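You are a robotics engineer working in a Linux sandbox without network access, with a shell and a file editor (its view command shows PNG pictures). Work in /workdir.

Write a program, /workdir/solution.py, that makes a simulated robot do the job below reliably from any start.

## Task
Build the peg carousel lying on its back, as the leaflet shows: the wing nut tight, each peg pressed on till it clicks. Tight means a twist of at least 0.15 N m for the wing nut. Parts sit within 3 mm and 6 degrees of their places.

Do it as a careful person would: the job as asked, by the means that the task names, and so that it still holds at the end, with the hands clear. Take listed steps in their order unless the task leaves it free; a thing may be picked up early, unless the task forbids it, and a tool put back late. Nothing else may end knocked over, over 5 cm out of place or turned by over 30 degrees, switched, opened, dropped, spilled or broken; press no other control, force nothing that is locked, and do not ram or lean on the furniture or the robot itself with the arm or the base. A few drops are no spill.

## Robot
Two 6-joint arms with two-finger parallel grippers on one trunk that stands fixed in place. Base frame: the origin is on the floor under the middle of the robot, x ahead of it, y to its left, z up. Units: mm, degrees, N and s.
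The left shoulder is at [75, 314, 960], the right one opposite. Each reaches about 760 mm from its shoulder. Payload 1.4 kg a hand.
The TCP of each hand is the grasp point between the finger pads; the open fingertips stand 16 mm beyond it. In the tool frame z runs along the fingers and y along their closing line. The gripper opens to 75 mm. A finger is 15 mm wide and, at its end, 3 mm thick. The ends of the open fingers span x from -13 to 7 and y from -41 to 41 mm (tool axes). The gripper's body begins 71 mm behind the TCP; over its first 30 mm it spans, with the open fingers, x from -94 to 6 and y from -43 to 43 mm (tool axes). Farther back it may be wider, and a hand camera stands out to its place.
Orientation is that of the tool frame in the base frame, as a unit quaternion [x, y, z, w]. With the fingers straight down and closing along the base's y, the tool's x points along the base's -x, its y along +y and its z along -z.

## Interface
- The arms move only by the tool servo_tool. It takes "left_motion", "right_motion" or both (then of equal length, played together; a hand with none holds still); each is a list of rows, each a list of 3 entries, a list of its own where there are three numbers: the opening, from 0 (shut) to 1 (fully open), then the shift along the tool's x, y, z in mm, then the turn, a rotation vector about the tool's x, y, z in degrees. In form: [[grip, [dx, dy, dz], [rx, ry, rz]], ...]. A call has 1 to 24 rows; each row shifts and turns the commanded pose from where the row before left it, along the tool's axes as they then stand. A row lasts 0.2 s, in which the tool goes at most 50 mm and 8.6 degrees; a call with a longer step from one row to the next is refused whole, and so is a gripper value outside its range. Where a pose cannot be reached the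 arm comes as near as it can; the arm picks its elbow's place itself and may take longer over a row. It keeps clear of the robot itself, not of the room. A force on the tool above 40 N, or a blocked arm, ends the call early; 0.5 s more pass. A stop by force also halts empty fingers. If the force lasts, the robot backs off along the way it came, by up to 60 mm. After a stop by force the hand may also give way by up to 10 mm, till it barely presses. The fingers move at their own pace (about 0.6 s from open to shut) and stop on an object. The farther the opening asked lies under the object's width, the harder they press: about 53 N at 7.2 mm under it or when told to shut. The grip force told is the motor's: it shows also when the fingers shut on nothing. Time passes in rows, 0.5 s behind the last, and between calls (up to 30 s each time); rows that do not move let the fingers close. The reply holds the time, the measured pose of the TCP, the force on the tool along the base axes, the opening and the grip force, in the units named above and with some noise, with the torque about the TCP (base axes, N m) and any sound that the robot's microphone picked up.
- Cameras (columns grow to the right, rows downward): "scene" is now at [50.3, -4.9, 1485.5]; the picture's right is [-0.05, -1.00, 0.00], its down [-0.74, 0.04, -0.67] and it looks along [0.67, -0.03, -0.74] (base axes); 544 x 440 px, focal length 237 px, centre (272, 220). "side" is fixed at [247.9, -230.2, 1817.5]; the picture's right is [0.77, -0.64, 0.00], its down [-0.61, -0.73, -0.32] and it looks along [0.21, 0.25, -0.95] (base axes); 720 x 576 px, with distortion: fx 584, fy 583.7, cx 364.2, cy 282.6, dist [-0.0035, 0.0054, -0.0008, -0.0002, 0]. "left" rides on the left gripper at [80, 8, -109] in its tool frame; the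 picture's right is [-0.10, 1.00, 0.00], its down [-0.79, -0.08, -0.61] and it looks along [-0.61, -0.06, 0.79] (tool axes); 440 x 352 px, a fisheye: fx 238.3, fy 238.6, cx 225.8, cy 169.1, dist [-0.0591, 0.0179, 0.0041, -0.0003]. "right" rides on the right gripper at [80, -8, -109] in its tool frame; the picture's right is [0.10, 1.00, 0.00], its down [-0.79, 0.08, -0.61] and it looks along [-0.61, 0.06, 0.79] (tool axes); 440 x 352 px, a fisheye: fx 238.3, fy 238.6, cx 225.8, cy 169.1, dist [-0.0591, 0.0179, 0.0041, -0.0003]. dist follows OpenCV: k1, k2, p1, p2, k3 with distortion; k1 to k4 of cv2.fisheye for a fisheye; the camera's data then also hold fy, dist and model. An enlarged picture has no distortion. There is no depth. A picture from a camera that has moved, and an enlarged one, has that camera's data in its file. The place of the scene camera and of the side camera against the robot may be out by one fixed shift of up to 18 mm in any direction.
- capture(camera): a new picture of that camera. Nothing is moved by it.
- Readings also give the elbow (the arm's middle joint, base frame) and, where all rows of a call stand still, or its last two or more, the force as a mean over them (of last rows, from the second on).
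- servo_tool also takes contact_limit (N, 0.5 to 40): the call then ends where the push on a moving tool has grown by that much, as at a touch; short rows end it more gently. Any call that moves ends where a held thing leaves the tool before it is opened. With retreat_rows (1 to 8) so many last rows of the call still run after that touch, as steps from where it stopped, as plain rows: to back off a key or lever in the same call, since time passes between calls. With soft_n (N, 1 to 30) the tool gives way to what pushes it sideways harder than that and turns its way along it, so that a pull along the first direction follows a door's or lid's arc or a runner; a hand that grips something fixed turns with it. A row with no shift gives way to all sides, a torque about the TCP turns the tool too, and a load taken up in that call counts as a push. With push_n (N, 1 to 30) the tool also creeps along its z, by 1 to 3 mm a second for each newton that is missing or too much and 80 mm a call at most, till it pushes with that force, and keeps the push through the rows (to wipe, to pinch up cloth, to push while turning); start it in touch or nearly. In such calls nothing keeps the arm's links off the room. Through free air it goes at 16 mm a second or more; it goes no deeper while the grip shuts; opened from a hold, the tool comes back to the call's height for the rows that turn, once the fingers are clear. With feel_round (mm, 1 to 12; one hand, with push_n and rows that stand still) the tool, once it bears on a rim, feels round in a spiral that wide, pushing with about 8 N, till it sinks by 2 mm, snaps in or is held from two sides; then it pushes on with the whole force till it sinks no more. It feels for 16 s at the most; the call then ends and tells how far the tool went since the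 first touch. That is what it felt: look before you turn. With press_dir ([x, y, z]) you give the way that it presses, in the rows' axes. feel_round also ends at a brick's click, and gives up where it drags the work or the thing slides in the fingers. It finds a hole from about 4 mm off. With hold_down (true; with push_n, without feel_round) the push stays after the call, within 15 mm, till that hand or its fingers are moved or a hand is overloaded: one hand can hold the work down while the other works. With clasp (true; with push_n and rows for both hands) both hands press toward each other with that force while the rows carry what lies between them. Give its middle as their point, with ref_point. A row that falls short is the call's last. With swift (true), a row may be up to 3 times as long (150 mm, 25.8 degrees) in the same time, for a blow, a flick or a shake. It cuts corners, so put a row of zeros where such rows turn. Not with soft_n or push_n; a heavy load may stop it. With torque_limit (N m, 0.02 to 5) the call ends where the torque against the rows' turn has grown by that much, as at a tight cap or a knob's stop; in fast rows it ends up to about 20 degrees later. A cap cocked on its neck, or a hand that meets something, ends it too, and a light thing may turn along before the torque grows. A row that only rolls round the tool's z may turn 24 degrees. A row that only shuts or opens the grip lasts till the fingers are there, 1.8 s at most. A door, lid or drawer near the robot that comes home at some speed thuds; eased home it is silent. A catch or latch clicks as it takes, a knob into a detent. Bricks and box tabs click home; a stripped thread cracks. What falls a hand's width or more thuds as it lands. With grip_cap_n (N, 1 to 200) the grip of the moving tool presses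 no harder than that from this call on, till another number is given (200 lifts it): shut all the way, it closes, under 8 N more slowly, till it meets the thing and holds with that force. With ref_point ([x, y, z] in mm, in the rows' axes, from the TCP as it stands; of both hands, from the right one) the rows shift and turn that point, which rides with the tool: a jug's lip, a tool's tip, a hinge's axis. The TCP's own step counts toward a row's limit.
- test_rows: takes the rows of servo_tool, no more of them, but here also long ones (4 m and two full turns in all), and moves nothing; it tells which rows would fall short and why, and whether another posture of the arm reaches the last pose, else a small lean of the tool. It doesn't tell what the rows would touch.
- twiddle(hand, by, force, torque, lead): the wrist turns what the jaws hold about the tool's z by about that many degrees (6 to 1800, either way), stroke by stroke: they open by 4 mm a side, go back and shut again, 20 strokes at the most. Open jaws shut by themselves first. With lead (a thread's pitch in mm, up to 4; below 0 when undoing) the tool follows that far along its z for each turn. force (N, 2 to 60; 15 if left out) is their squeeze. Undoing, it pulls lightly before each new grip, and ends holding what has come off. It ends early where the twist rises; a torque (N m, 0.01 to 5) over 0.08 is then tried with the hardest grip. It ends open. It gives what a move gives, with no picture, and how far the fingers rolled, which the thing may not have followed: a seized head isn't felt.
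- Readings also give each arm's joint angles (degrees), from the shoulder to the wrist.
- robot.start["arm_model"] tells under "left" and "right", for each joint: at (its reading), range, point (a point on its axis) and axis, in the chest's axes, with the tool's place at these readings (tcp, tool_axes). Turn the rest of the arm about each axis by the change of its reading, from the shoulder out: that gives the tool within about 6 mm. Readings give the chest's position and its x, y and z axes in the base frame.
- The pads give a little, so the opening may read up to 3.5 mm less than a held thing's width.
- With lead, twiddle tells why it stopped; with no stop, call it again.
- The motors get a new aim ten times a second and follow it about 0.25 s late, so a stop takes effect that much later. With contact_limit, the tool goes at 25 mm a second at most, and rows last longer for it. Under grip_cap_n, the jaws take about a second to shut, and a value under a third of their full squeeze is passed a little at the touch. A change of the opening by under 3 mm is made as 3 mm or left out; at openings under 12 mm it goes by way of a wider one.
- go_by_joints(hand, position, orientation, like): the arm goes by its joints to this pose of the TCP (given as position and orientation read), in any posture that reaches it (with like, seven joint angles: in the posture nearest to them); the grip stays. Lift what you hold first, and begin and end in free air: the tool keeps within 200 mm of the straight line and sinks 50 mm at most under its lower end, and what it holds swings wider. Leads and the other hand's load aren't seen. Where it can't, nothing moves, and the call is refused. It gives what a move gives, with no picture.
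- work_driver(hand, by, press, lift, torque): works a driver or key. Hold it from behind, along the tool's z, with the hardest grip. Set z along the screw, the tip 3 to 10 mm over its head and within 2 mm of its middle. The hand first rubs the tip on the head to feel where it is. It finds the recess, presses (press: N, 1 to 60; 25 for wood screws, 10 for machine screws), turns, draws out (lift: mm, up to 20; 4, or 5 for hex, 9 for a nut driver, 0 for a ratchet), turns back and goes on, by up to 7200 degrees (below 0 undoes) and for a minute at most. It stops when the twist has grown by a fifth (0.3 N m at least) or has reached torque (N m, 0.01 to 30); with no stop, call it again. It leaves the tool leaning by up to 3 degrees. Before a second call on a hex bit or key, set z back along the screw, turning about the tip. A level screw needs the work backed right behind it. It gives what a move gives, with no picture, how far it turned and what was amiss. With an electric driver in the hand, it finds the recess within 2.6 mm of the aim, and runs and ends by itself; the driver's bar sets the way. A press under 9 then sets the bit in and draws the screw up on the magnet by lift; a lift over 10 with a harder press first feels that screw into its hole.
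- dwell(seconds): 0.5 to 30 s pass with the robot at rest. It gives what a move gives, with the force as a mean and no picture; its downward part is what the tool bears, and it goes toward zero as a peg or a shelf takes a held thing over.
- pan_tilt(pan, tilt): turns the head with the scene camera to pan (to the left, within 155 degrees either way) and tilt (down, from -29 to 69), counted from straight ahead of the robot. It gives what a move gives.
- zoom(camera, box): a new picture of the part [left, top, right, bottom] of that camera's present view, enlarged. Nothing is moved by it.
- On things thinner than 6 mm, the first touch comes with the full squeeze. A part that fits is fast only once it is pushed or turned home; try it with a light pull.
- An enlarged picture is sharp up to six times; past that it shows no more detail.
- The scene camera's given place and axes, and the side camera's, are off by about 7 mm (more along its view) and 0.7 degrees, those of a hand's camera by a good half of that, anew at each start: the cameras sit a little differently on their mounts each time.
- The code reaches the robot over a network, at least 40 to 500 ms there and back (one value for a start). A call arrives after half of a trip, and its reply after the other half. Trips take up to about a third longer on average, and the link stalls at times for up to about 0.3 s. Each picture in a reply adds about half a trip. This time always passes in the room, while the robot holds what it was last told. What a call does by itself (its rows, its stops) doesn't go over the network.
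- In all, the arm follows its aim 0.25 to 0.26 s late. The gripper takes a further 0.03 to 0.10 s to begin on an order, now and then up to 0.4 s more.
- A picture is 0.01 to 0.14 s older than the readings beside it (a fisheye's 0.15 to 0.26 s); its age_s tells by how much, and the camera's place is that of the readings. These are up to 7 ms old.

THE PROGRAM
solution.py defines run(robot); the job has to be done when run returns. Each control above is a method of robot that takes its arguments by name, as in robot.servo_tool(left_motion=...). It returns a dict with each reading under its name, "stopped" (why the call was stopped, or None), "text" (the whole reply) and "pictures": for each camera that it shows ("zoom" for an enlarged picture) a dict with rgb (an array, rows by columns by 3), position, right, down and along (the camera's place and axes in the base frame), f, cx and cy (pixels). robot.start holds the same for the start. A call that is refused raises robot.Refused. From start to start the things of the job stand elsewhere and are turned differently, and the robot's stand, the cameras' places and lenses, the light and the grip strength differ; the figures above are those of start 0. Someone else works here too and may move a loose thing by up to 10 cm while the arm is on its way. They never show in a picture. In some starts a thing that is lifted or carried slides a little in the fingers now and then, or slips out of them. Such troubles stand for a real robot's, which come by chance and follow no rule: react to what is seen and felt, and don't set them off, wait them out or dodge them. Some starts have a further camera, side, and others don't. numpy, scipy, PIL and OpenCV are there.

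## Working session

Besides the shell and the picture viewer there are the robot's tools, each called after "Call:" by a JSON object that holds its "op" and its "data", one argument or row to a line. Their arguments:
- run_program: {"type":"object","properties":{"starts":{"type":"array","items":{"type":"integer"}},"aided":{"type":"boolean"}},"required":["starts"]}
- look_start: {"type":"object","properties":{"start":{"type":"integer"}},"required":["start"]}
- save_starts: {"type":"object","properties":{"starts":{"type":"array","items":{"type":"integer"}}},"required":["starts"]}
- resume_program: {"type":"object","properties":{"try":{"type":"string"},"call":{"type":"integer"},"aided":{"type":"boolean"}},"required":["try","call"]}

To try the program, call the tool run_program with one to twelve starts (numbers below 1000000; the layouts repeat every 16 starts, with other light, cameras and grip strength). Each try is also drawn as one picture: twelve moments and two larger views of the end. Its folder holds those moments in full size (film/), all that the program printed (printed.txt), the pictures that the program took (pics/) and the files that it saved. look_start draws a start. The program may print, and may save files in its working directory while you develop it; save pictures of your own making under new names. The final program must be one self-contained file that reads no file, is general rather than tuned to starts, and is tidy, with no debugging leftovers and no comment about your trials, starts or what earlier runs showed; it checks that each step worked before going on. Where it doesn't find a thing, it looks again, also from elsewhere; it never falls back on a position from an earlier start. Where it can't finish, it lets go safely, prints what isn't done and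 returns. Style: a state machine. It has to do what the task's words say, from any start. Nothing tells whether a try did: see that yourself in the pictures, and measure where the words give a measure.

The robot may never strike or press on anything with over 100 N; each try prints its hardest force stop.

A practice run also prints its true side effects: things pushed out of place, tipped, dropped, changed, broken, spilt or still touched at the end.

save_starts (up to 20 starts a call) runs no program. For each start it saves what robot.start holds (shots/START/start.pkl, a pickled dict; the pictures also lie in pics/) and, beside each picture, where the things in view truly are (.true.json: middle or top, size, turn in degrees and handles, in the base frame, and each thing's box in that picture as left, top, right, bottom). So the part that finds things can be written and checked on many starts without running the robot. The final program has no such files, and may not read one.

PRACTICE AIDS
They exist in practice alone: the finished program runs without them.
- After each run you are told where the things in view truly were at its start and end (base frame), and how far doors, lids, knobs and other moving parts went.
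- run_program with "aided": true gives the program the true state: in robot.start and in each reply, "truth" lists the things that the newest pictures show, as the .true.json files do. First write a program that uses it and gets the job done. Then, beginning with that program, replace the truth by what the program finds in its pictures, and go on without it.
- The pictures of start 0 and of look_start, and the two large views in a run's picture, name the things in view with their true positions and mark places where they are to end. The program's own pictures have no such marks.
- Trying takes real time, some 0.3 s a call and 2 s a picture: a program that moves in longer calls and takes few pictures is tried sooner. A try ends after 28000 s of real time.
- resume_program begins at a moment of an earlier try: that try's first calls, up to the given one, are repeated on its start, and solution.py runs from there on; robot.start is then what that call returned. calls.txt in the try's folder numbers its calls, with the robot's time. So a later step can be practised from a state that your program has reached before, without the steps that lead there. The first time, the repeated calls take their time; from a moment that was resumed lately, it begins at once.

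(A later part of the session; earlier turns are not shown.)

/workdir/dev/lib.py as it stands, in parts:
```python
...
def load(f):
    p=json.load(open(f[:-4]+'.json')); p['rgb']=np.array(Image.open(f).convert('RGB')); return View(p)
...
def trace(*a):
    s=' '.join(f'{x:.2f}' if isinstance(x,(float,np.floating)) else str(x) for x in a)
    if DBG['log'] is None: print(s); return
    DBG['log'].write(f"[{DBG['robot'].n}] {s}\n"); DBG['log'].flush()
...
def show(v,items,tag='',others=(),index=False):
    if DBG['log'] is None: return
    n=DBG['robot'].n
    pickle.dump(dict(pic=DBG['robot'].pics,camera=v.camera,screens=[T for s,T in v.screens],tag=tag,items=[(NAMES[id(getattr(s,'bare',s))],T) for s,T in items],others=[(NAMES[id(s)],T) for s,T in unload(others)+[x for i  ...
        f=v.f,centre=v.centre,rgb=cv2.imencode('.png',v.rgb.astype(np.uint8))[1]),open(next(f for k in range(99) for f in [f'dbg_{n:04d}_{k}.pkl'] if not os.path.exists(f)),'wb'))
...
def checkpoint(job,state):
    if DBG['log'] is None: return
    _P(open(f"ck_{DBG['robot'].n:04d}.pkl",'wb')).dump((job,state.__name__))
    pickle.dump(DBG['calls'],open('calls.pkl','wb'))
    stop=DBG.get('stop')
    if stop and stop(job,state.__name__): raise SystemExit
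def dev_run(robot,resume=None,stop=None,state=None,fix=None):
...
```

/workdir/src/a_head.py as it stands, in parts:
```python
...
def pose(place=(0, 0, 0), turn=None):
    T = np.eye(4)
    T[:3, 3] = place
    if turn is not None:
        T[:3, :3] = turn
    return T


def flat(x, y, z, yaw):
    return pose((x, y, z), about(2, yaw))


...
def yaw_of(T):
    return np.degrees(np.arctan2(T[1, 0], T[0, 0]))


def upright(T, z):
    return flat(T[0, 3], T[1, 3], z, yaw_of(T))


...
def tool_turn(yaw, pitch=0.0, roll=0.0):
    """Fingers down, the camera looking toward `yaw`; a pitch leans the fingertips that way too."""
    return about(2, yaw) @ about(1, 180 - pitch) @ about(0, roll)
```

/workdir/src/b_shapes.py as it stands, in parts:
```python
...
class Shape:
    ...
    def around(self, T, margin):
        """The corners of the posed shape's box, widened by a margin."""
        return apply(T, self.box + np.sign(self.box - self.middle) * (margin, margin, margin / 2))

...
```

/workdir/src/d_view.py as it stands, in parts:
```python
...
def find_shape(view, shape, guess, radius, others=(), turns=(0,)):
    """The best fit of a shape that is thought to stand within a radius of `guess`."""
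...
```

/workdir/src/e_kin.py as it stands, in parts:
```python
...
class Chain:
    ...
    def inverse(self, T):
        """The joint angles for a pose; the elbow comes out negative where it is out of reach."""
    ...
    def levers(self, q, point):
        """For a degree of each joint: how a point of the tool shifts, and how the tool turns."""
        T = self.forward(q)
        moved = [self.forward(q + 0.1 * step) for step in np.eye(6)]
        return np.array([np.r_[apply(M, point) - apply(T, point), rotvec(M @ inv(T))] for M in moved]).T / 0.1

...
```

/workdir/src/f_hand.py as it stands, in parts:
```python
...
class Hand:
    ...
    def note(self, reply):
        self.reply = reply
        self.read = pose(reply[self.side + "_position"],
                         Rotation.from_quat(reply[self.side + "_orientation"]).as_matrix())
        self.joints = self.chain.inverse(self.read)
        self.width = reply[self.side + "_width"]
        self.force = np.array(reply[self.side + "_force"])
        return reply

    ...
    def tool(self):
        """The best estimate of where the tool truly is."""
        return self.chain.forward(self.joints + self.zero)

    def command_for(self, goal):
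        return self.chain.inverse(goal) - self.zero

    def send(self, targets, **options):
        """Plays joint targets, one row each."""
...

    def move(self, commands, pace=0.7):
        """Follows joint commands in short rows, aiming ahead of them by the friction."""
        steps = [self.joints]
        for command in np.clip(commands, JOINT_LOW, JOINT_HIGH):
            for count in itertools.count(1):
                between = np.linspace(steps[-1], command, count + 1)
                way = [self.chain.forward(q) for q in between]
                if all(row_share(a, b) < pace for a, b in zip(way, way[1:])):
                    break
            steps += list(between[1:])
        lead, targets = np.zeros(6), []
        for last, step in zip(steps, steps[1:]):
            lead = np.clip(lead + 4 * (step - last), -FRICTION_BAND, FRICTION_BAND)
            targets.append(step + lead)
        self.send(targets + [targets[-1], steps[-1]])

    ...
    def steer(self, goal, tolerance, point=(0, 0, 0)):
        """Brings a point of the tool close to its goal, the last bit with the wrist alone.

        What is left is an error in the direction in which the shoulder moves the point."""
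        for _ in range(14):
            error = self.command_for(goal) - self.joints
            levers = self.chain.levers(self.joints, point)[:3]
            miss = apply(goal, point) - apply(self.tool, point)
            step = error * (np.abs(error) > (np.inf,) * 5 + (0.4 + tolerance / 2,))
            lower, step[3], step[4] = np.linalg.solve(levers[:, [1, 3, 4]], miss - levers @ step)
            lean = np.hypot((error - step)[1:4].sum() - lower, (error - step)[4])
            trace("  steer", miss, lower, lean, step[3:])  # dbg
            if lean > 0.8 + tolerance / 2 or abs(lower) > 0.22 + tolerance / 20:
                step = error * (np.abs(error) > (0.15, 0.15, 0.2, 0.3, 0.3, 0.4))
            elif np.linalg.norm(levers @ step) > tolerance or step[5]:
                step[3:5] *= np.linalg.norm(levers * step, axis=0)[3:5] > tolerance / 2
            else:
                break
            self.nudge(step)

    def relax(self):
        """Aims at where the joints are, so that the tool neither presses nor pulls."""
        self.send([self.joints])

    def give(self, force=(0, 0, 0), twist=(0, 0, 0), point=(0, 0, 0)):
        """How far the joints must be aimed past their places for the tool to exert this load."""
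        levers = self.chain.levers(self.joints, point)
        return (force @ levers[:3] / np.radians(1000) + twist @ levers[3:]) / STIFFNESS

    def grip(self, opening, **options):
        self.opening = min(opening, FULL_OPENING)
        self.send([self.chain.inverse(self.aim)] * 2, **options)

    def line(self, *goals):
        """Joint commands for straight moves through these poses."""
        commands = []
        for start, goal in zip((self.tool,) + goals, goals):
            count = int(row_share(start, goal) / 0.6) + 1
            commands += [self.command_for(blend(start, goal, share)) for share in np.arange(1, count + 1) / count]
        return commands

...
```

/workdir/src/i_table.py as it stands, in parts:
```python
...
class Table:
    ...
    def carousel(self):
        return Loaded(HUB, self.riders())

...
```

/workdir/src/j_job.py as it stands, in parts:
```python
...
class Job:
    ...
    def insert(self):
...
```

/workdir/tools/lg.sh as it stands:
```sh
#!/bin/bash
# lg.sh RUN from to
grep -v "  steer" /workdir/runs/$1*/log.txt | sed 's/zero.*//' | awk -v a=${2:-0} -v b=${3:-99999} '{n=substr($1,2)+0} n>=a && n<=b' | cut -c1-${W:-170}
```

View /workdir/v/a.png

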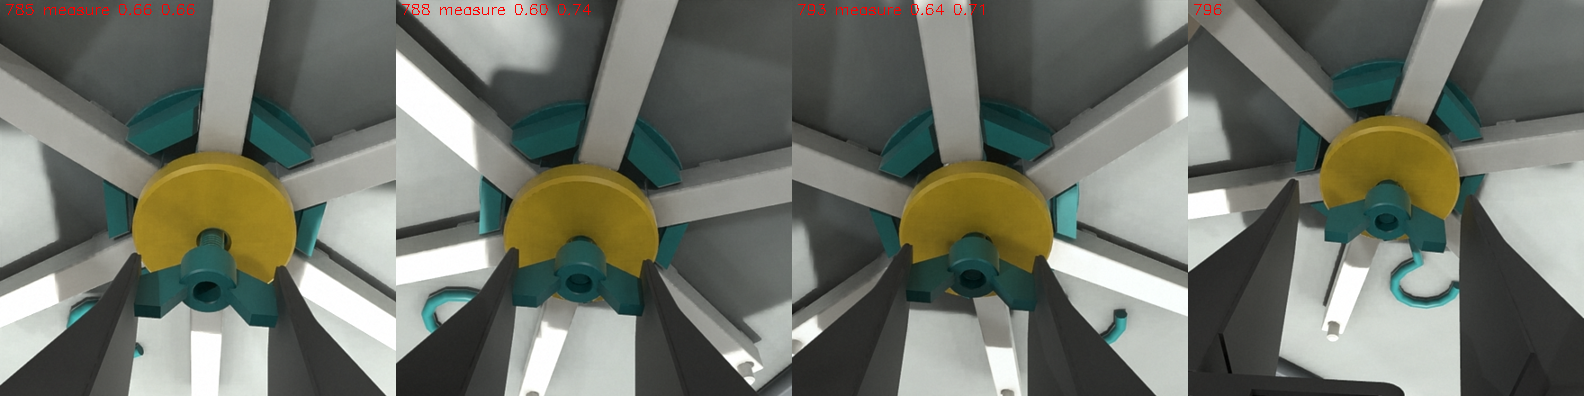

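```bash
cd /workdir && cat > tools/stiff.py <<'EOF'
import sys; sys.path.insert(0,'/workdir/dev')
from lib import *
import glob
np.set_printoptions(precision=2)
C=[c for r in sys.argv[1:] for c in pickle.load(open(glob.glob(f'/workdir/runs/{r}*/calls.pkl')[0],'rb'))]
for side,y in (('left',300),('right',-300)):
    ch=Chain((60,y)); X=[];Y=[]
    for n,s,j,a,F,M,w,z in C:
        if s!=side or np.abs(a-j).max()>20: continue
        L=ch.levers(j,(0,0,0)); Y.append(-(F@L[:3]/np.radians(1000)+M@L[3:])); X.append(np.radians(a-j))
    X=np.array(X);Y=np.array(Y)
    if len(X)<5: continue
    for k in range(6):
        p=np.polyfit(X[:,k],Y[:,k],1); print(side,k,len(X),p,'res',np.std(Y[:,k]-np.polyval(p,X[:,k])).round(3),'range',np.degrees([X[:,k].min(),X[:,k].max()]))
EOF
python tools/stiff.py 015 018 019 020
```

```text
left 0 625 [25.91 -0.03] res 0.245 range [-0.64  0.67]
left 1 625 [5.03 0.22] res 0.58 range [-1.74  2.07]
left 2 625 [54.12  0.56] res 0.756 range [-1.67  1.41]
left 3 625 [7.59 0.22] res 0.626 range [-2.78  1.08]
left 4 625 [4.13 0.01] res 0.094 range [-1.4   0.85]
left 5 625 [ 5.46 -0.03] res 0.098 range [-2.51  2.24]
right 0 91 [9.15 0.01] res 0.265 range [-0.56  0.49]
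right 1 91 [11.57  0.17] res 0.824 range [-1.75  2.03]
right 2 91 [64.38 -0.04] res 0.881 range [-2.54  1.48]
right 3 91 [-20.87  -0.18] res 0.8 range [-1.78  1.44]
right 4 91 [6.28 0.  ] res 0.089 range [-0.73  0.96]
right 5 91 [ 2.42 -0.03] res 0.119 range [-1.88  5.85]
```

```bash
cd /workdir && python - <<'EOF'
p='/workdir/src/f_hand.py'; s=open(p).read()
s=s.replace('''    def move(self, commands, pace=0.7):
        """Follows joint commands in short rows, aiming ahead of them by the friction."""''','''    def move(self, commands, pace=0.7, load=None, **options):
        """Follows joint commands in short rows, aiming ahead of them by the friction and any load."""''')
s=s.replace('''            targets.append(step + lead)
        self.send(targets + [targets[-1], steps[-1]])''','''            targets.append(step + lead + (self.give(step, *load) if load else 0))
        self.send(targets + [targets[-1], targets[-1] - lead], **options)''')
s=s.replace("def give(self, force=(0, 0, 0), twist=(0, 0, 0), point=(0, 0, 0)):","def give(self, joints, point, force, twist=(0, 0, 0)):").replace("levers = self.chain.levers(self.joints, point)\n        return","levers = self.chain.levers(joints, point)\n        return")
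s=s.replace('''self.force = np.array(reply[self.side + "_force"])''','''self.force = np.array(reply.get(self.side + "_mean force", reply[self.side + "_force"]))
        self.twist = reply[self.side + "_torque"][2]''')
open(p,'w').write(s)
EOF
cat > solution.py <<'EOF'
import sys; sys.path.insert(0,'/workdir/dev')
from lib import *
def exp(job):
    hand=job.hand; table=job.table; table.steps[7].done=True
    nut=hand.tool@job.held; table.hub=table.hub@flat(0,0,0,60)
    G=pose((0,0,16),tool_turn(90,10))@pose((0,0,-9)); pt=inv(G)[:3,3]
    def say(tag): trace(tag,(hand.tool@inv(G))[:3,3]-nut[:3,3],yaw_of(hand.tool@inv(G)),'F',hand.force,'M',np.array(hand.reply['right_torque'])*100,'w',hand.width)
    def look():
        nonlocal nut
        v=hand.look(HUB.around(table.hub,8)); table.steps[7].place=inv(table.hub)@nut
        fh=find_shape(v,table.carousel(),table.hub,8,turns=range(-24,31,6))
        fn=find_shape(v,NUT,nut,6,turns=(-8,0,8)); show(v,[(NUT,fn.T)],'',[]); rel=inv(fh.T)@fn.T
        trace('look',fh.share,fn.share,'nut',rel[:3,3]-(0,0,27.4),yaw_of(fn.T),'hub',fh.T[:3,3],yaw_of(fh.T))
        table.hub=upright(fh.T,TABLE_Z); nut=upright(fn.T,fn.T[2,3])
    hand.opening=66; look()
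    for k in range(5):
        y=yaw_of(nut)+90; start=-40+(y+40)%180 if k==0 else 50+(y-50)%180
        nut=flat(*nut[:3,3],start-90); cur=yaw_of(hand.tool@inv(G)@flat(0,0,0,90))
        hand.move(hand.line(*[flat(*nut[:3,3]+5*UP,a-90)@G for a in np.linspace(cur,start,12)]),0.85)
        look(); hand.steer(nut@G,1.2,pt); hand.grip(0); say('grip')
        if k==0:
            q=hand.joints
            for F in (5,10,15,20,25,30,20,10):
                hand.send([q+hand.give(q,pt,np.array([0,0,-F]))]*4); say(f'press {F}'); trace('   dq',hand.joints-q, hand.chain.inverse(hand.aim)-hand.joints)
        c=(hand.tool@inv(G))[:3,3]; load=(pt,np.array([0,0,-12.]))
        for a0,a1 in zip(np.linspace(start,-45,4),np.linspace(start,-45,4)[1:]):
            hand.move([hand.command_for(flat(*c,a-90)@G) for a in np.linspace(a0,a1,6)[1:]],0.85,load); say('turn')
        nut=upright(hand.tool@inv(G),nut[2,3])
        hand.relax(); hand.grip(66); say('open'); look()
    job.held=inv(hand.tool)@nut; checkpoint(job,job.plan)
    raise SystemExit
def run(robot):
    dev_run(robot,resume=('020',796),fix=exp)
EOF
```

```text
(no output)
```

Call:
{"op": "resume_program", "data": {
  "try": "020_start1",
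  "call": 796,
  "aided": true
}}

```text
start 1: the program ran to its end; ended at 1379 s after 130 calls; force stops 0; side effects: none; picture: runs/021_start1/film.png
truly, at the start (base frame, mm): carousel hub middle [491.0, -51.0, 761.0], turned -141.0 degrees; carousel arm middle [372.0, 279.0, 758.0], turned -100.0 degrees; carousel arm middle [414.0, 272.0, 758.0], turned -100.0 degrees; carousel arm middle [456.0, 264.0, 758.0], turned -100.0 degrees; carousel arm middle [499.0, 257.0, 758.0], turned -100.0 degrees; carousel arm middle [541.0, 250.0, 758.0], turned -100.0 degrees; carousel arm middle [583.0, 243.0, 758.0], turned -100.0 degrees; locking disc middle [550.0, -270.0, 749.0], turned -90.0 degrees; swivel peg middle [390.0, -245.0, 781.0], turned -90.0 degrees; swivel peg middle [390.0, -320.0, 781.0], turned -90.0 degrees; swivel peg middle [390.0, -395.0, 781.0], turned -90.0 degrees; swivel peg middle [460.0, -245.0, 781.0], turned -90.0 degrees; swivel peg middle [460.0, -320.0, 781.0], turned -90.0 degrees; swivel peg middle [460.0, -395.0, 781.0], turned -90.0 degrees; wing nut middle [550.0, -375.0, 755.0], turned -90.0 degrees; peg tray middle [475.0, -320.0, 746.0], turned -90.0 degrees
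truly, at the end (base frame, mm): carousel hub middle [400.0, 22.0, 761.0], turned -93.0 degrees; carousel arm middle [362.0, -46.0, 754.0], turned -90.0 degrees; carousel arm middle [421.0, -15.0, 754.0], turned -35.0 degrees; carousel arm middle [426.0, 54.0, 754.0], turned 24.0 degrees; carousel arm middle [302.0, -10.0, 753.0], turned -150.0 degrees; carousel arm middle [304.0, 59.0, 753.0], turned 150.0 degrees; carousel arm middle [368.0, 92.0, 754.0], turned 86.0 degrees; locking disc middle [364.0, 24.0, 765.0], turned -87.0 degrees; swivel peg middle [390.0, -245.0, 781.0], turned -90.0 degrees; swivel peg middle [390.0, -320.0, 781.0], turned -90.0 degrees; swivel peg middle [390.0, -395.0, 781.0], turned -90.0 degrees; swivel peg middle [460.0, -245.0, 781.0], turned -90.0 degrees; swivel peg middle [460.0, -320.0, 781.0], turned -90.0 degrees; swivel peg middle [460.0, -395.0, 781.0], turned -90.0 degrees; wing nut middle [363.0, 24.0, 786.0], turned -103.0 degrees; arm tray middle [486.0, 261.0, 746.0], turned -100.0 degrees
real 124 s, cpu 8 s
```

```bash
cd /workdir && tools/lg.sh 021
```

```text
[797] look 0.63 0.77 nut [1.5 0.4 6.2] 44.68 hub [337.8  -4.9 740.6] -56.08
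[801] look 0.20 0.24 nut [27.8 -6.4  1.7] 55.35 hub [324.4  10.7 729.7] -33.50
[816] grip [-9.7 -1.5 13.9] 74.55 F [ 1.5  1.4 -1.1] M [-4. -3. -5.] w 0.00
[817] press 5 [-9.8 -1.5 13.9] 74.55 F [ 3.8  2.7 -1. ] M [-4. -2. -3.] w 0.00
[817]    dq [ 0.  0. -0. -0. -0.  0.] [-0.   1.4  0.8  0.3 -0.3  0. ]
[818] press 10 [-13.1  -4.2  11.8] 74.48 F [1.6 1.3 0.8] M [-5. -8. -5.] w 0.00
[818]    dq [ 0.1  0.1  0.4  0.2 -0.1  0.2] [-0.1  2.8  1.2  0.3 -0.5 -0.1]
[819] press 15 [-21.8 -12.    3.4] 74.46 F [-0.3 -0.6  1.3] M [ 0. -9.  4.] w 0.00
[819]    dq [ 0.1  0.9  1.3  0.7 -0.3  0.3] [-0.1  3.4  1.2  0.  -0.5 -0.1]
[820] press 20 [-29.2 -18.6  -6.8] 74.57 F [ 0.3 -0.4  2.1] M [ 5. -7. -3.] w 0.00
[820]    dq [ 0.1  2.3  1.9  1.  -0.6  0.2] [-0.1  3.4  1.5 -0.  -0.5  0. ]
[821] press 25 [-34.2 -23.3 -12.2] 74.70 F [0.8 0.2 4.7] M [-1.  2. -3.] w 0.00
[821]    dq [ 0.2  2.8  2.7  0.9 -0.7  0.1] [-0.2  4.4  1.5  0.4 -0.7  0.1]
[822] press 30 [-34.9 -23.4 -13.2] 74.59 F [2.  1.2 8.8] M [-1.  3. -3.] w 0.00
[822]    dq [ 0.2  2.8  2.8  0.7 -0.8  0.3] [-0.2  5.7  2.2  0.8 -0.9  0. ]
[823] press 20 [-33.7 -23.2 -11.5] 74.68 F [1.5 0.1 3.5] M [ 0. -2. -3.] w 0.00
[823]    dq [ 0.2  2.6  2.7  0.8 -0.7  0.1] [-0.2  3.1  0.6  0.2 -0.5  0.1]
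[824] press 10 [-29.  -17.   -4.3] 74.75 F [ 0.9 -0.2 -2.2] M [-4. -2.  4.] w 0.00
[824]    dq [ 0.4  1.9  1.9  1.  -0.5  0.2] [-0.4  1.  -0.2 -0.5 -0.1 -0.1]
[825] turn [-47.5 -23.8 -10.1] -13.77 F [-2.2 -1.9  1.1] M [0. 1. 6.] w 0.00
[826] turn [-42.9 -22.5  -9.8] -73.59 F [-1.  -1.7  0.8] M [ 4. -1.  8.] w 0.00
[827] turn [-44.7 -25.9 -10. ] -133.12 F [ 0.  -0.1  1.7] M [5. 4. 6.] w 0.00
[829] open [-2.5  1.2 -1.7] -132.60 F [-0.3 -0.5 -2.7] M [ 2. -6. -3.] w 66.40
[830] look 0.70 0.28 nut [-13.8 -52.  -15. ] -127.66 hub [345.1   4.6 740.4] -27.55
[833] look 0.12 0.12 nut [-42.1 -49.2  -9. ] 45.52 hub [348.2  14.8 733.4] -1.88
[848] grip [1.8 5.9 7.3] 46.12 F [ 1.1  1.2 -2.4] M [ 2.  0. -6.] w 0.00
[849] turn [-15.5  -3.6  -1.9] -8.72 F [ 1.7  1.5 -0.1] M [3. 0. 8.] w 0.00
[850] turn [-11.6  -2.8  -1.4] -70.95 F [-0.6  0.2 -0.5] M [5. 1. 5.] w 0.00
[851] turn [-10.8  -3.4  -0.9] -133.25 F [ 1.6  2.3 -1. ] M [1. 0. 5.] w 0.00
[853] open [2.5 4.9 7.7] -132.97 F [ 1.3  1.2 -2.3] M [-1.  5. -3.] w 66.10
[854] look 0.28 0.20 nut [-32.2 -67.7 -17.3] -132.44 hub [348.6  20.2 737.9] -28.11
[857] look 0.78 0.29 nut [-33.6 -72.8  -3.8] 32.20 hub [342.1  27.8 740.5] -29.99
[872] grip [1.3 2.3 6. ] 32.45 F [ 0.2  0.1 -2.8] M [ 3.  1. -4.] w 0.00
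[873] turn [-14.2  -9.2  -2.7] -12.07 F [-1.2  1.2  0.2] M [2. 3. 5.] w 0.00
[874] turn [-10.3  -7.1  -1.7] -72.81 F [0.9 0.6 0. ] M [0. 1. 6.] w 0.00
[875] turn [-10.4  -8.3  -2. ] -133.40 F [-0.2 -0.7 -0.8] M [-1. -2.  7.] w 0.00
[877] open [1.8 4.2 3.6] -133.16 F [ 0.5 -0.2 -2.5] M [ 4. -6. -1.] w 65.90
[878] look 0.64 0.00 nut [-37.3 -82.2  -4.4] -133.40 hub [339.8  24.7 739.4] -30.03
[881] look 0.77 0.23 nut [-36.5 -78.5  -1.7] 41.39 hub [342.3  29.3 740.7] -29.57
[896] grip [1.8 4.5 7.8] 41.93 F [ 0.4 -0.  -2.5] M [ 6. -4. -4.] w 0.00
[897] turn [-13.3  -6.9  -0.3] -12.49 F [ 0.3  1.5 -1.1] M [-2.  4.  6.] w 0.00
[898] turn [-10.2  -5.5  -0.2] -73.06 F [ 0.   0.2 -0.4] M [ 2. -1.  5.] w 0.00
[899] turn [-9.2 -7.5  0.4] -133.37 F [-0.3  0.2 -0.4] M [4. 1. 6.] w 0.00
[901] open [2.3 5.  8. ] -133.02 F [ 0.7  0.2 -2.3] M [ 2. -4. -3.] w 65.90
[902] look 0.66 0.00 nut [-39.2 -85.2  -2.7] -133.37 hub [339.2  24.4 739.3] -30.06
[905] look 0.76 0.21 nut [-34.5 -76.6   2.6] 54.93 hub [342.4  29.1 740.3] -29.94
[920] grip [0.8 4.7 8.1] 55.57 F [ 0.3  0.  -2.6] M [ 5.  0. -3.] w 0.00
[921] turn [-15.   -5.7   1.1] -12.65 F [-0.4 -0.8  0. ] M [4. 3. 6.] w 0.00
[922] turn [-11.2  -5.2   1.3] -72.81 F [-0.3  0.6 -0.7] M [ 2. -3.  8.] w 0.00
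[923] turn [-10.   -5.3   1.5] -133.48 F [0.6 0.3 0.4] M [4. 4. 7.] w 0.00
[925] open [2.  5.3 9.9] -133.17 F [ 0.7 -0.3 -1.9] M [ 4.  2. -2.] w 65.90
[926] look 0.65 0.00 nut [-39.1 -82.2   1.5] -133.48 hub [339.4  24.6 739.2] -30.20
```

```bash
cd /workdir && ls && wc -l src/*.py dev/*.py tools/* && cat src/a_head.py src/b_shapes.py src/c_parts.py
```

```text
dev
pics
runs
shots
solution.py
src
start0
tools
v
    98 src/a_head.py
   123 src/b_shapes.py
    74 src/c_parts.py
   223 src/d_view.py
    53 src/e_kin.py
   210 src/f_hand.py
   118 src/g_find.py
   165 src/h_plan.py
    84 src/i_table.py
   256 src/j_job.py
    72 dev/base.py
    89 dev/cad.py
    26 dev/cal.py
    20 dev/exp.py
    35 dev/fitall.py
    25 dev/fitall2.py
    46 dev/fitfinger.py
    17 dev/fithub.py
    95 dev/lib.py
    10 dev/t_kin.py
    16 dev/t_plan.py
    17 dev/t_survey.py
    17 dev/truth.py
     6 tools/calls.py
    11 tools/dbg.py
     3 tools/lg.sh
    15 tools/mont.py
    24 tools/plotj.py
    11 tools/reg.py
    14 tools/stiff.py
    13 tools/tab.py
    20 tools/top.py
  2006 total
import itertools

import cv2
import numpy as np
from scipy import ndimage
from scipy.spatial import ConvexHull
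from scipy.spatial.transform import Rotation

# ---------------------------------------------------------------------------------------------
# Poses (4 x 4 matrices; mm and degrees)
# ---------------------------------------------------------------------------------------------
UP = np.array([0.0, 0.0, 1.0])


def unit(v):
    v = np.asarray(v, float)
    return v / (np.linalg.norm(v, axis=-1, keepdims=True) + 1e-12)


def wrap(angle, period=360.0):
    return (angle + period / 2) % period - period / 2


def rot(vector):
    return Rotation.from_rotvec(vector, degrees=True).as_matrix()


def about(axis, angle):
    c, s = np.cos(np.radians(angle)), np.sin(np.radians(angle))
    i, j = (axis + 1) % 3, (axis + 2) % 3
    R = np.eye(3)
    R[i, i], R[i, j], R[j, i], R[j, j] = c, -s, s, c
    return R


def rotvec(matrix):
    return Rotation.from_matrix(matrix[:3, :3]).as_rotvec(degrees=True)


def pose(place=(0, 0, 0), turn=None):
    T = np.eye(4)
    T[:3, 3] = place
    if turn is not None:
        T[:3, :3] = turn
    return T


def flat(x, y, z, yaw):
    return pose((x, y, z), about(2, yaw))


def inv(T):
    return pose(-T[:3, :3].T @ T[:3, 3], T[:3, :3].T)


def apply(T, points):
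    return np.asarray(points, float) @ T[:3, :3].T + T[:3, 3]


def shifted(T, by):
    return pose(T[:3, 3] + by, T[:3, :3])


def blend(A, B, share):
    return shifted(A @ pose(turn=rot(share * rotvec(inv(A) @ B))), share * (B[:3, 3] - A[:3, 3]))


def apart(A, B):
    """The level distance between two poses."""
    return np.linalg.norm(A[:2, 3] - B[:2, 3])


def yaw_of(T):
    return np.degrees(np.arctan2(T[1, 0], T[0, 0]))


def upright(T, z):
    return flat(T[0, 3], T[1, 3], z, yaw_of(T))


def angle_between(a, b):
    return np.degrees(np.arccos(np.clip(unit(a) @ unit(b), -1, 1)))


def turn_onto(a, b):
    """The shortest rotation that takes direction a to direction b."""
    return rot(unit(np.cross(a, b)) * angle_between(a, b))


def heading(yaw):
    return np.array([np.cos(np.radians(yaw)), np.sin(np.radians(yaw)), 0.0])


def tool_turn(yaw, pitch=0.0, roll=0.0):
    """Fingers down, the camera looking toward `yaw`; a pitch leans the fingertips that way too."""
    return about(2, yaw) @ about(1, 180 - pitch) @ about(0, roll)


# ---------------------------------------------------------------------------------------------
# Shapes: each part is a set of convex solids, with points sampled along their edges
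# ---------------------------------------------------------------------------------------------
NOTHING, TEAL, PINK, YELLOW, WHITE, STEEL, BLACK, HIDDEN = range(8)
CHROMA = {TEAL: (-1.0, 0.55, 0.45), PINK: (0.85, -1.0, 0.15), YELLOW: (0.55, 0.45, -1.0)}


class Solid:
    """A convex body: its face planes, and edge points with the normals of the faces that meet."""

    def __init__(self, corners, colour, spacing=1.2):
        corners = np.asarray(corners, float)
        hull = ConvexHull(corners)
        self.colour = colour
        self.corners = corners[hull.vertices]
        self.planes = hull.equations[np.unique(hull.equations.round(3) + 0.0, axis=0,
                                               return_index=True)[1]]
        self.middle = (corners.max(0) + corners.min(0)) / 2
        self.radius = np.linalg.norm(corners - self.middle, axis=1).max()
        edges = []
        for face, (triangle, others) in enumerate(zip(hull.simplices, hull.neighbors)):
            for k, other in enumerate(others):
                n1, n2 = hull.equations[face, :3], hull.equations[other, :3]
                if other < face or n1 @ n2 > 0.9995:
                    continue
                a, b = corners[np.delete(triangle, k)]
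                count = max(1, int(np.linalg.norm(b - a) / spacing))
                for share in (np.arange(count) + 0.5) / count:
                    edges.append([a + share * (b - a), unit(b - a), n1, n2])
        self.edges = np.array(edges)


def ring(radius, z, at=(0, 0), sides=24):
    a = (np.arange(sides) + 0.5) * 2 * np.pi / sides
    radius = radius / np.cos(np.pi / sides) ** 0.8
    return np.c_[at[0] + radius * np.cos(a), at[1] + radius * np.sin(a), np.full(sides, z)]


def lathe(profile, colour, at=(0, 0), sides=24):
    return Solid(np.vstack([ring(r, z, at, sides) for r, z in profile]), colour)


def slab(outline, half, colour, spacing=1.2):
    """An outline in the x-z plane, drawn out to both sides along y."""
    return Solid([(x, y, z) for x, z in outline for y in (-half, half)], colour, spacing)


def rod(a, b, radius, colour):
    a, b = np.array(a, float), np.array(b, float)
    end = ring(radius, 0, sides=20) @ turn_onto(UP, b - a).T
    return Solid(np.vstack([a + end, b + end]), colour, 2.0)


def rim(radius, z, slope=0.0, at=(0, 0), count=28):
    """The edge of a hole in a top face; `slope` is the rise of the hole's wall normal."""
    out = np.array([heading(a) for a in np.arange(count) * 360 / count])
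    return np.stack([out * radius + (at[0], at[1], z), np.cross(UP, out),
                     np.tile(UP, (count, 1)), unit(slope * UP - out)], axis=1)


class Shape:
    def __init__(self, solids, rims=(), mute=()):
        """Solids listed in `mute` hide what is behind them, but their own edges are not used."""
        self.solids = list(solids) + list(mute)
        self.colour = solids[0].colour
        self.edges = np.vstack([s.edges for s in solids] + list(rims))
        self.is_rim = np.arange(len(self.edges)) >= sum(len(s.edges) for s in solids)
        self.corners = np.vstack([s.corners for s in solids])
        self.middle = (self.corners.max(0) + self.corners.min(0)) / 2
        self.box = np.array(list(itertools.product(*zip(self.corners.min(0), self.corners.max(0)))))
        self.outline = self.edges[np.linspace(0, len(self.edges) - 1, 70).astype(int), 0]

    def around(self, T, margin):
        """The corners of the posed shape's box, widened by a margin."""
        return apply(T, self.box + np.sign(self.box - self.middle) * (margin, margin, margin / 2))

    def distance(self, A, B):
        return np.linalg.norm(apply(A, self.box) - apply(B, self.box), axis=1).mean()

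    def cast(self, origin, rays):
        """Distance, face normal and colour where each ray first meets the shape."""
        depth = np.full(len(rays), np.inf)
        normal = np.zeros((len(rays), 3))
        colour = np.zeros(len(rays), int)
        for solid in self.solids:
            to = solid.middle - origin
            near = np.flatnonzero(to @ to - (rays @ to) ** 2 < solid.radius ** 2)
            if not len(near):
                continue
            slope = rays[near] @ solid.planes[:, :3].T
            slope[np.abs(slope) < 1e-9] = 1e-9
            t = -(solid.planes[:, :3] @ origin + solid.planes[:, 3] + 0.02) / slope
            entries = np.where(slope < 0, t, -np.inf)
            enter = entries.max(1)
            hit = (enter < np.where(slope > 0, t, np.inf).min(1)) & (0 < enter) & (enter < depth[near])
            depth[near[hit]] = enter[hit]
            normal[near[hit]] = solid.planes[entries[hit].argmax(1), :3]
            colour[near[hit]] = solid.colour
        return depth, normal, colour


def cast_all(things, origin, rays):
    """Like Shape.cast, for a list of (shape, pose) pairs."""
    depth = np.full(len(rays), np.inf)
    normal = np.zeros((len(rays), 3))
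    colour = np.zeros(len(rays), int)
    for shape, T in things:
        d, n, c = shape.cast(apply(inv(T), origin), rays @ T[:3, :3])
        nearer = d < depth
        depth[nearer], normal[nearer], colour[nearer] = d[nearer], n[nearer] @ T[:3, :3].T, c[nearer]
    return depth, normal, colour


class Loaded(Shape):
    """A shape with other things riding on it, which hide parts of it."""

    def __init__(self, shape, riders):
        vars(self).update(vars(shape), bare=shape, things=[(shape, pose())] + list(riders))

    def cast(self, origin, rays):
        return cast_all(self.things, origin, rays)


# ---------------------------------------------------------------------------------------------
# The parts of the kit, each with its origin at the bottom of its bore or stud, and the fingers
# ---------------------------------------------------------------------------------------------
TABLE_Z, TRAY_Z = 740.0, 744.0
PIN_RADIUS, PIN_TOP, CENTRE_STUD_TOP = 21.0, 15.8, 43.9
ARM_LENGTH, ARM_STUD, ARM_UNDERSIDE, ARM_TOP, ARM_STUD_TOP = 105.0, 96.0, 4.1, 17.4, 28.0
DISC_TOP, NUT_TOP, PEG_TOP = 10.0, 22.0, 74.0
HOOK_YAW = 30.0
SLOT_ORDER = (60, 0, 300, 240, 180, 120)


def hub_shape():
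    solids = [lathe([(40.9, 0), (40.9, 3.35)], TEAL, sides=72),
              lathe([(3.9, 3.35), (3.9, 42.6), (2.8, CENTRE_STUD_TOP)], TEAL)]
    wall = [(x, side * (x * np.tan(np.pi / 6) - gap / np.cos(np.pi / 6)), z)
            for z, inner, gap in ((3.35, 30.7, 7.57), (13.7, 30.7, 7.57), (PIN_TOP, 31.0, 8.97))
            for x in (inner, 38.15) for side in (-1, 1)]
    for yaw in SLOT_ORDER:
        solids.append(lathe([(3.35, 3.35), (3.35, 14.5), (2.2, PIN_TOP)], TEAL,
                            at=heading(yaw)[:2] * PIN_RADIUS))
        solids.append(Solid(apply(flat(0, 0, 0, yaw + 30), wall), TEAL))
    hook = heading(HOOK_YAW)
    return Shape(solids, mute=[rod(38 * hook + 3 * UP, 72 * hook + 3 * UP, 3.3, HIDDEN)])


def arm_shape():
    def block(x0, x1, z0, z1, half):
        return slab([(x0, z0), (x1, z0), (x0, z1), (x1, z1)], half, WHITE)

    return Shape([block(2.7, ARM_LENGTH, ARM_UNDERSIDE, ARM_TOP, 6.92),
                  lathe([(7.5, ARM_UNDERSIDE), (7.5, ARM_TOP)], WHITE, sides=36),
                  lathe([(3.5, ARM_TOP), (3.5, 26.9), (2.3, ARM_STUD_TOP)], WHITE, at=(ARM_STUD, 0)),
                  block(22.4, 33.55, 0, ARM_UNDERSIDE, 5.95),
                  block(88.9, 104.3, 0, ARM_UNDERSIDE, 5.95)], rims=[rim(3.82, ARM_TOP)])


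def disc_shape():
    return Shape([lathe([(26.9, 0), (28, 1.3), (28, 8.6), (26.9, DISC_TOP)], YELLOW, sides=60)],
                 rims=[rim(6.0, DISC_TOP, 1.0)])


def nut_shape():
    wing = [(6.0, 0.6), (21.0, 9.8), (21.1, NUT_TOP), (13.0, NUT_TOP), (6.0, 11.9)]
    return Shape([lathe([(8.95, 0), (8.95, 11.5)], TEAL, sides=32)]
                 + [slab([(side * x, z) for x, z in wing], 2.53, TEAL) for side in (-1, 1)],
                 rims=[rim(4.4, 11.5)])


def peg_shape():
    leg = [(9.15, 13.35), (6.6, 13.35), (1.75, 41.5), (6.75, 41.5)]
    jaw = [(1.75, 41.5), (6.75, 41.5), (5.6, 67.9), (3.05, PEG_TOP), (0.05, 70.85), (0.05, 57.0)]
    solids = [lathe([(7.5, 0), (7.5, 12.5)], PINK, sides=32)]
    solids += [slab([(side * x, z) for x, z in outline], 6.1, PINK)
               for outline in (leg, jaw) for side in (-1, 1)]
    return Shape(solids, mute=[rod((0, -6.4, 42), (0, 6.4, 42), 3.2, HIDDEN),
                               lathe([(7.4, 12), (7.4, 15), (6, 18)], HIDDEN)])


def finger_shape(side, colour, margin=0.0):
    """One finger in the tool frame, with its pad at y = 0."""
    sections = [(15.95 + margin, 6.4, -6.6, 0.0, 2.55), (-11.5, 7.2, -28.0, 0.4, 7.0),
                (-49.15, 6.9, -61.7, 3.0, 23.1), (-66.0, 6.8, -74.5, 3.0, 26.1)]
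    return [Solid([(x, side * y, z) for z, front, back, inner, outer in pair
                   for x in (front + margin, back - margin) for y in (inner - margin, outer + margin)], colour)
            for pair in zip(sections, sections[1:])]


HUB, ARM, DISC, NUT, PEG = hub_shape(), arm_shape(), disc_shape(), nut_shape(), peg_shape()
FINGERS = {side: Shape(finger_shape(side, HIDDEN, 1.0)) for side in (-1, 1)}
PALM = Shape([slab([(8, -59), (8, -120), (-94, -120), (-94, -59)], 70, HIDDEN, spacing=50)])
OPEN_FINGERS = Shape([Solid(solid.corners + (0, side * 37.5, 0), BLACK)
                      for side in (-1, 1) for solid in finger_shape(side, BLACK)], mute=PALM.solids)
```

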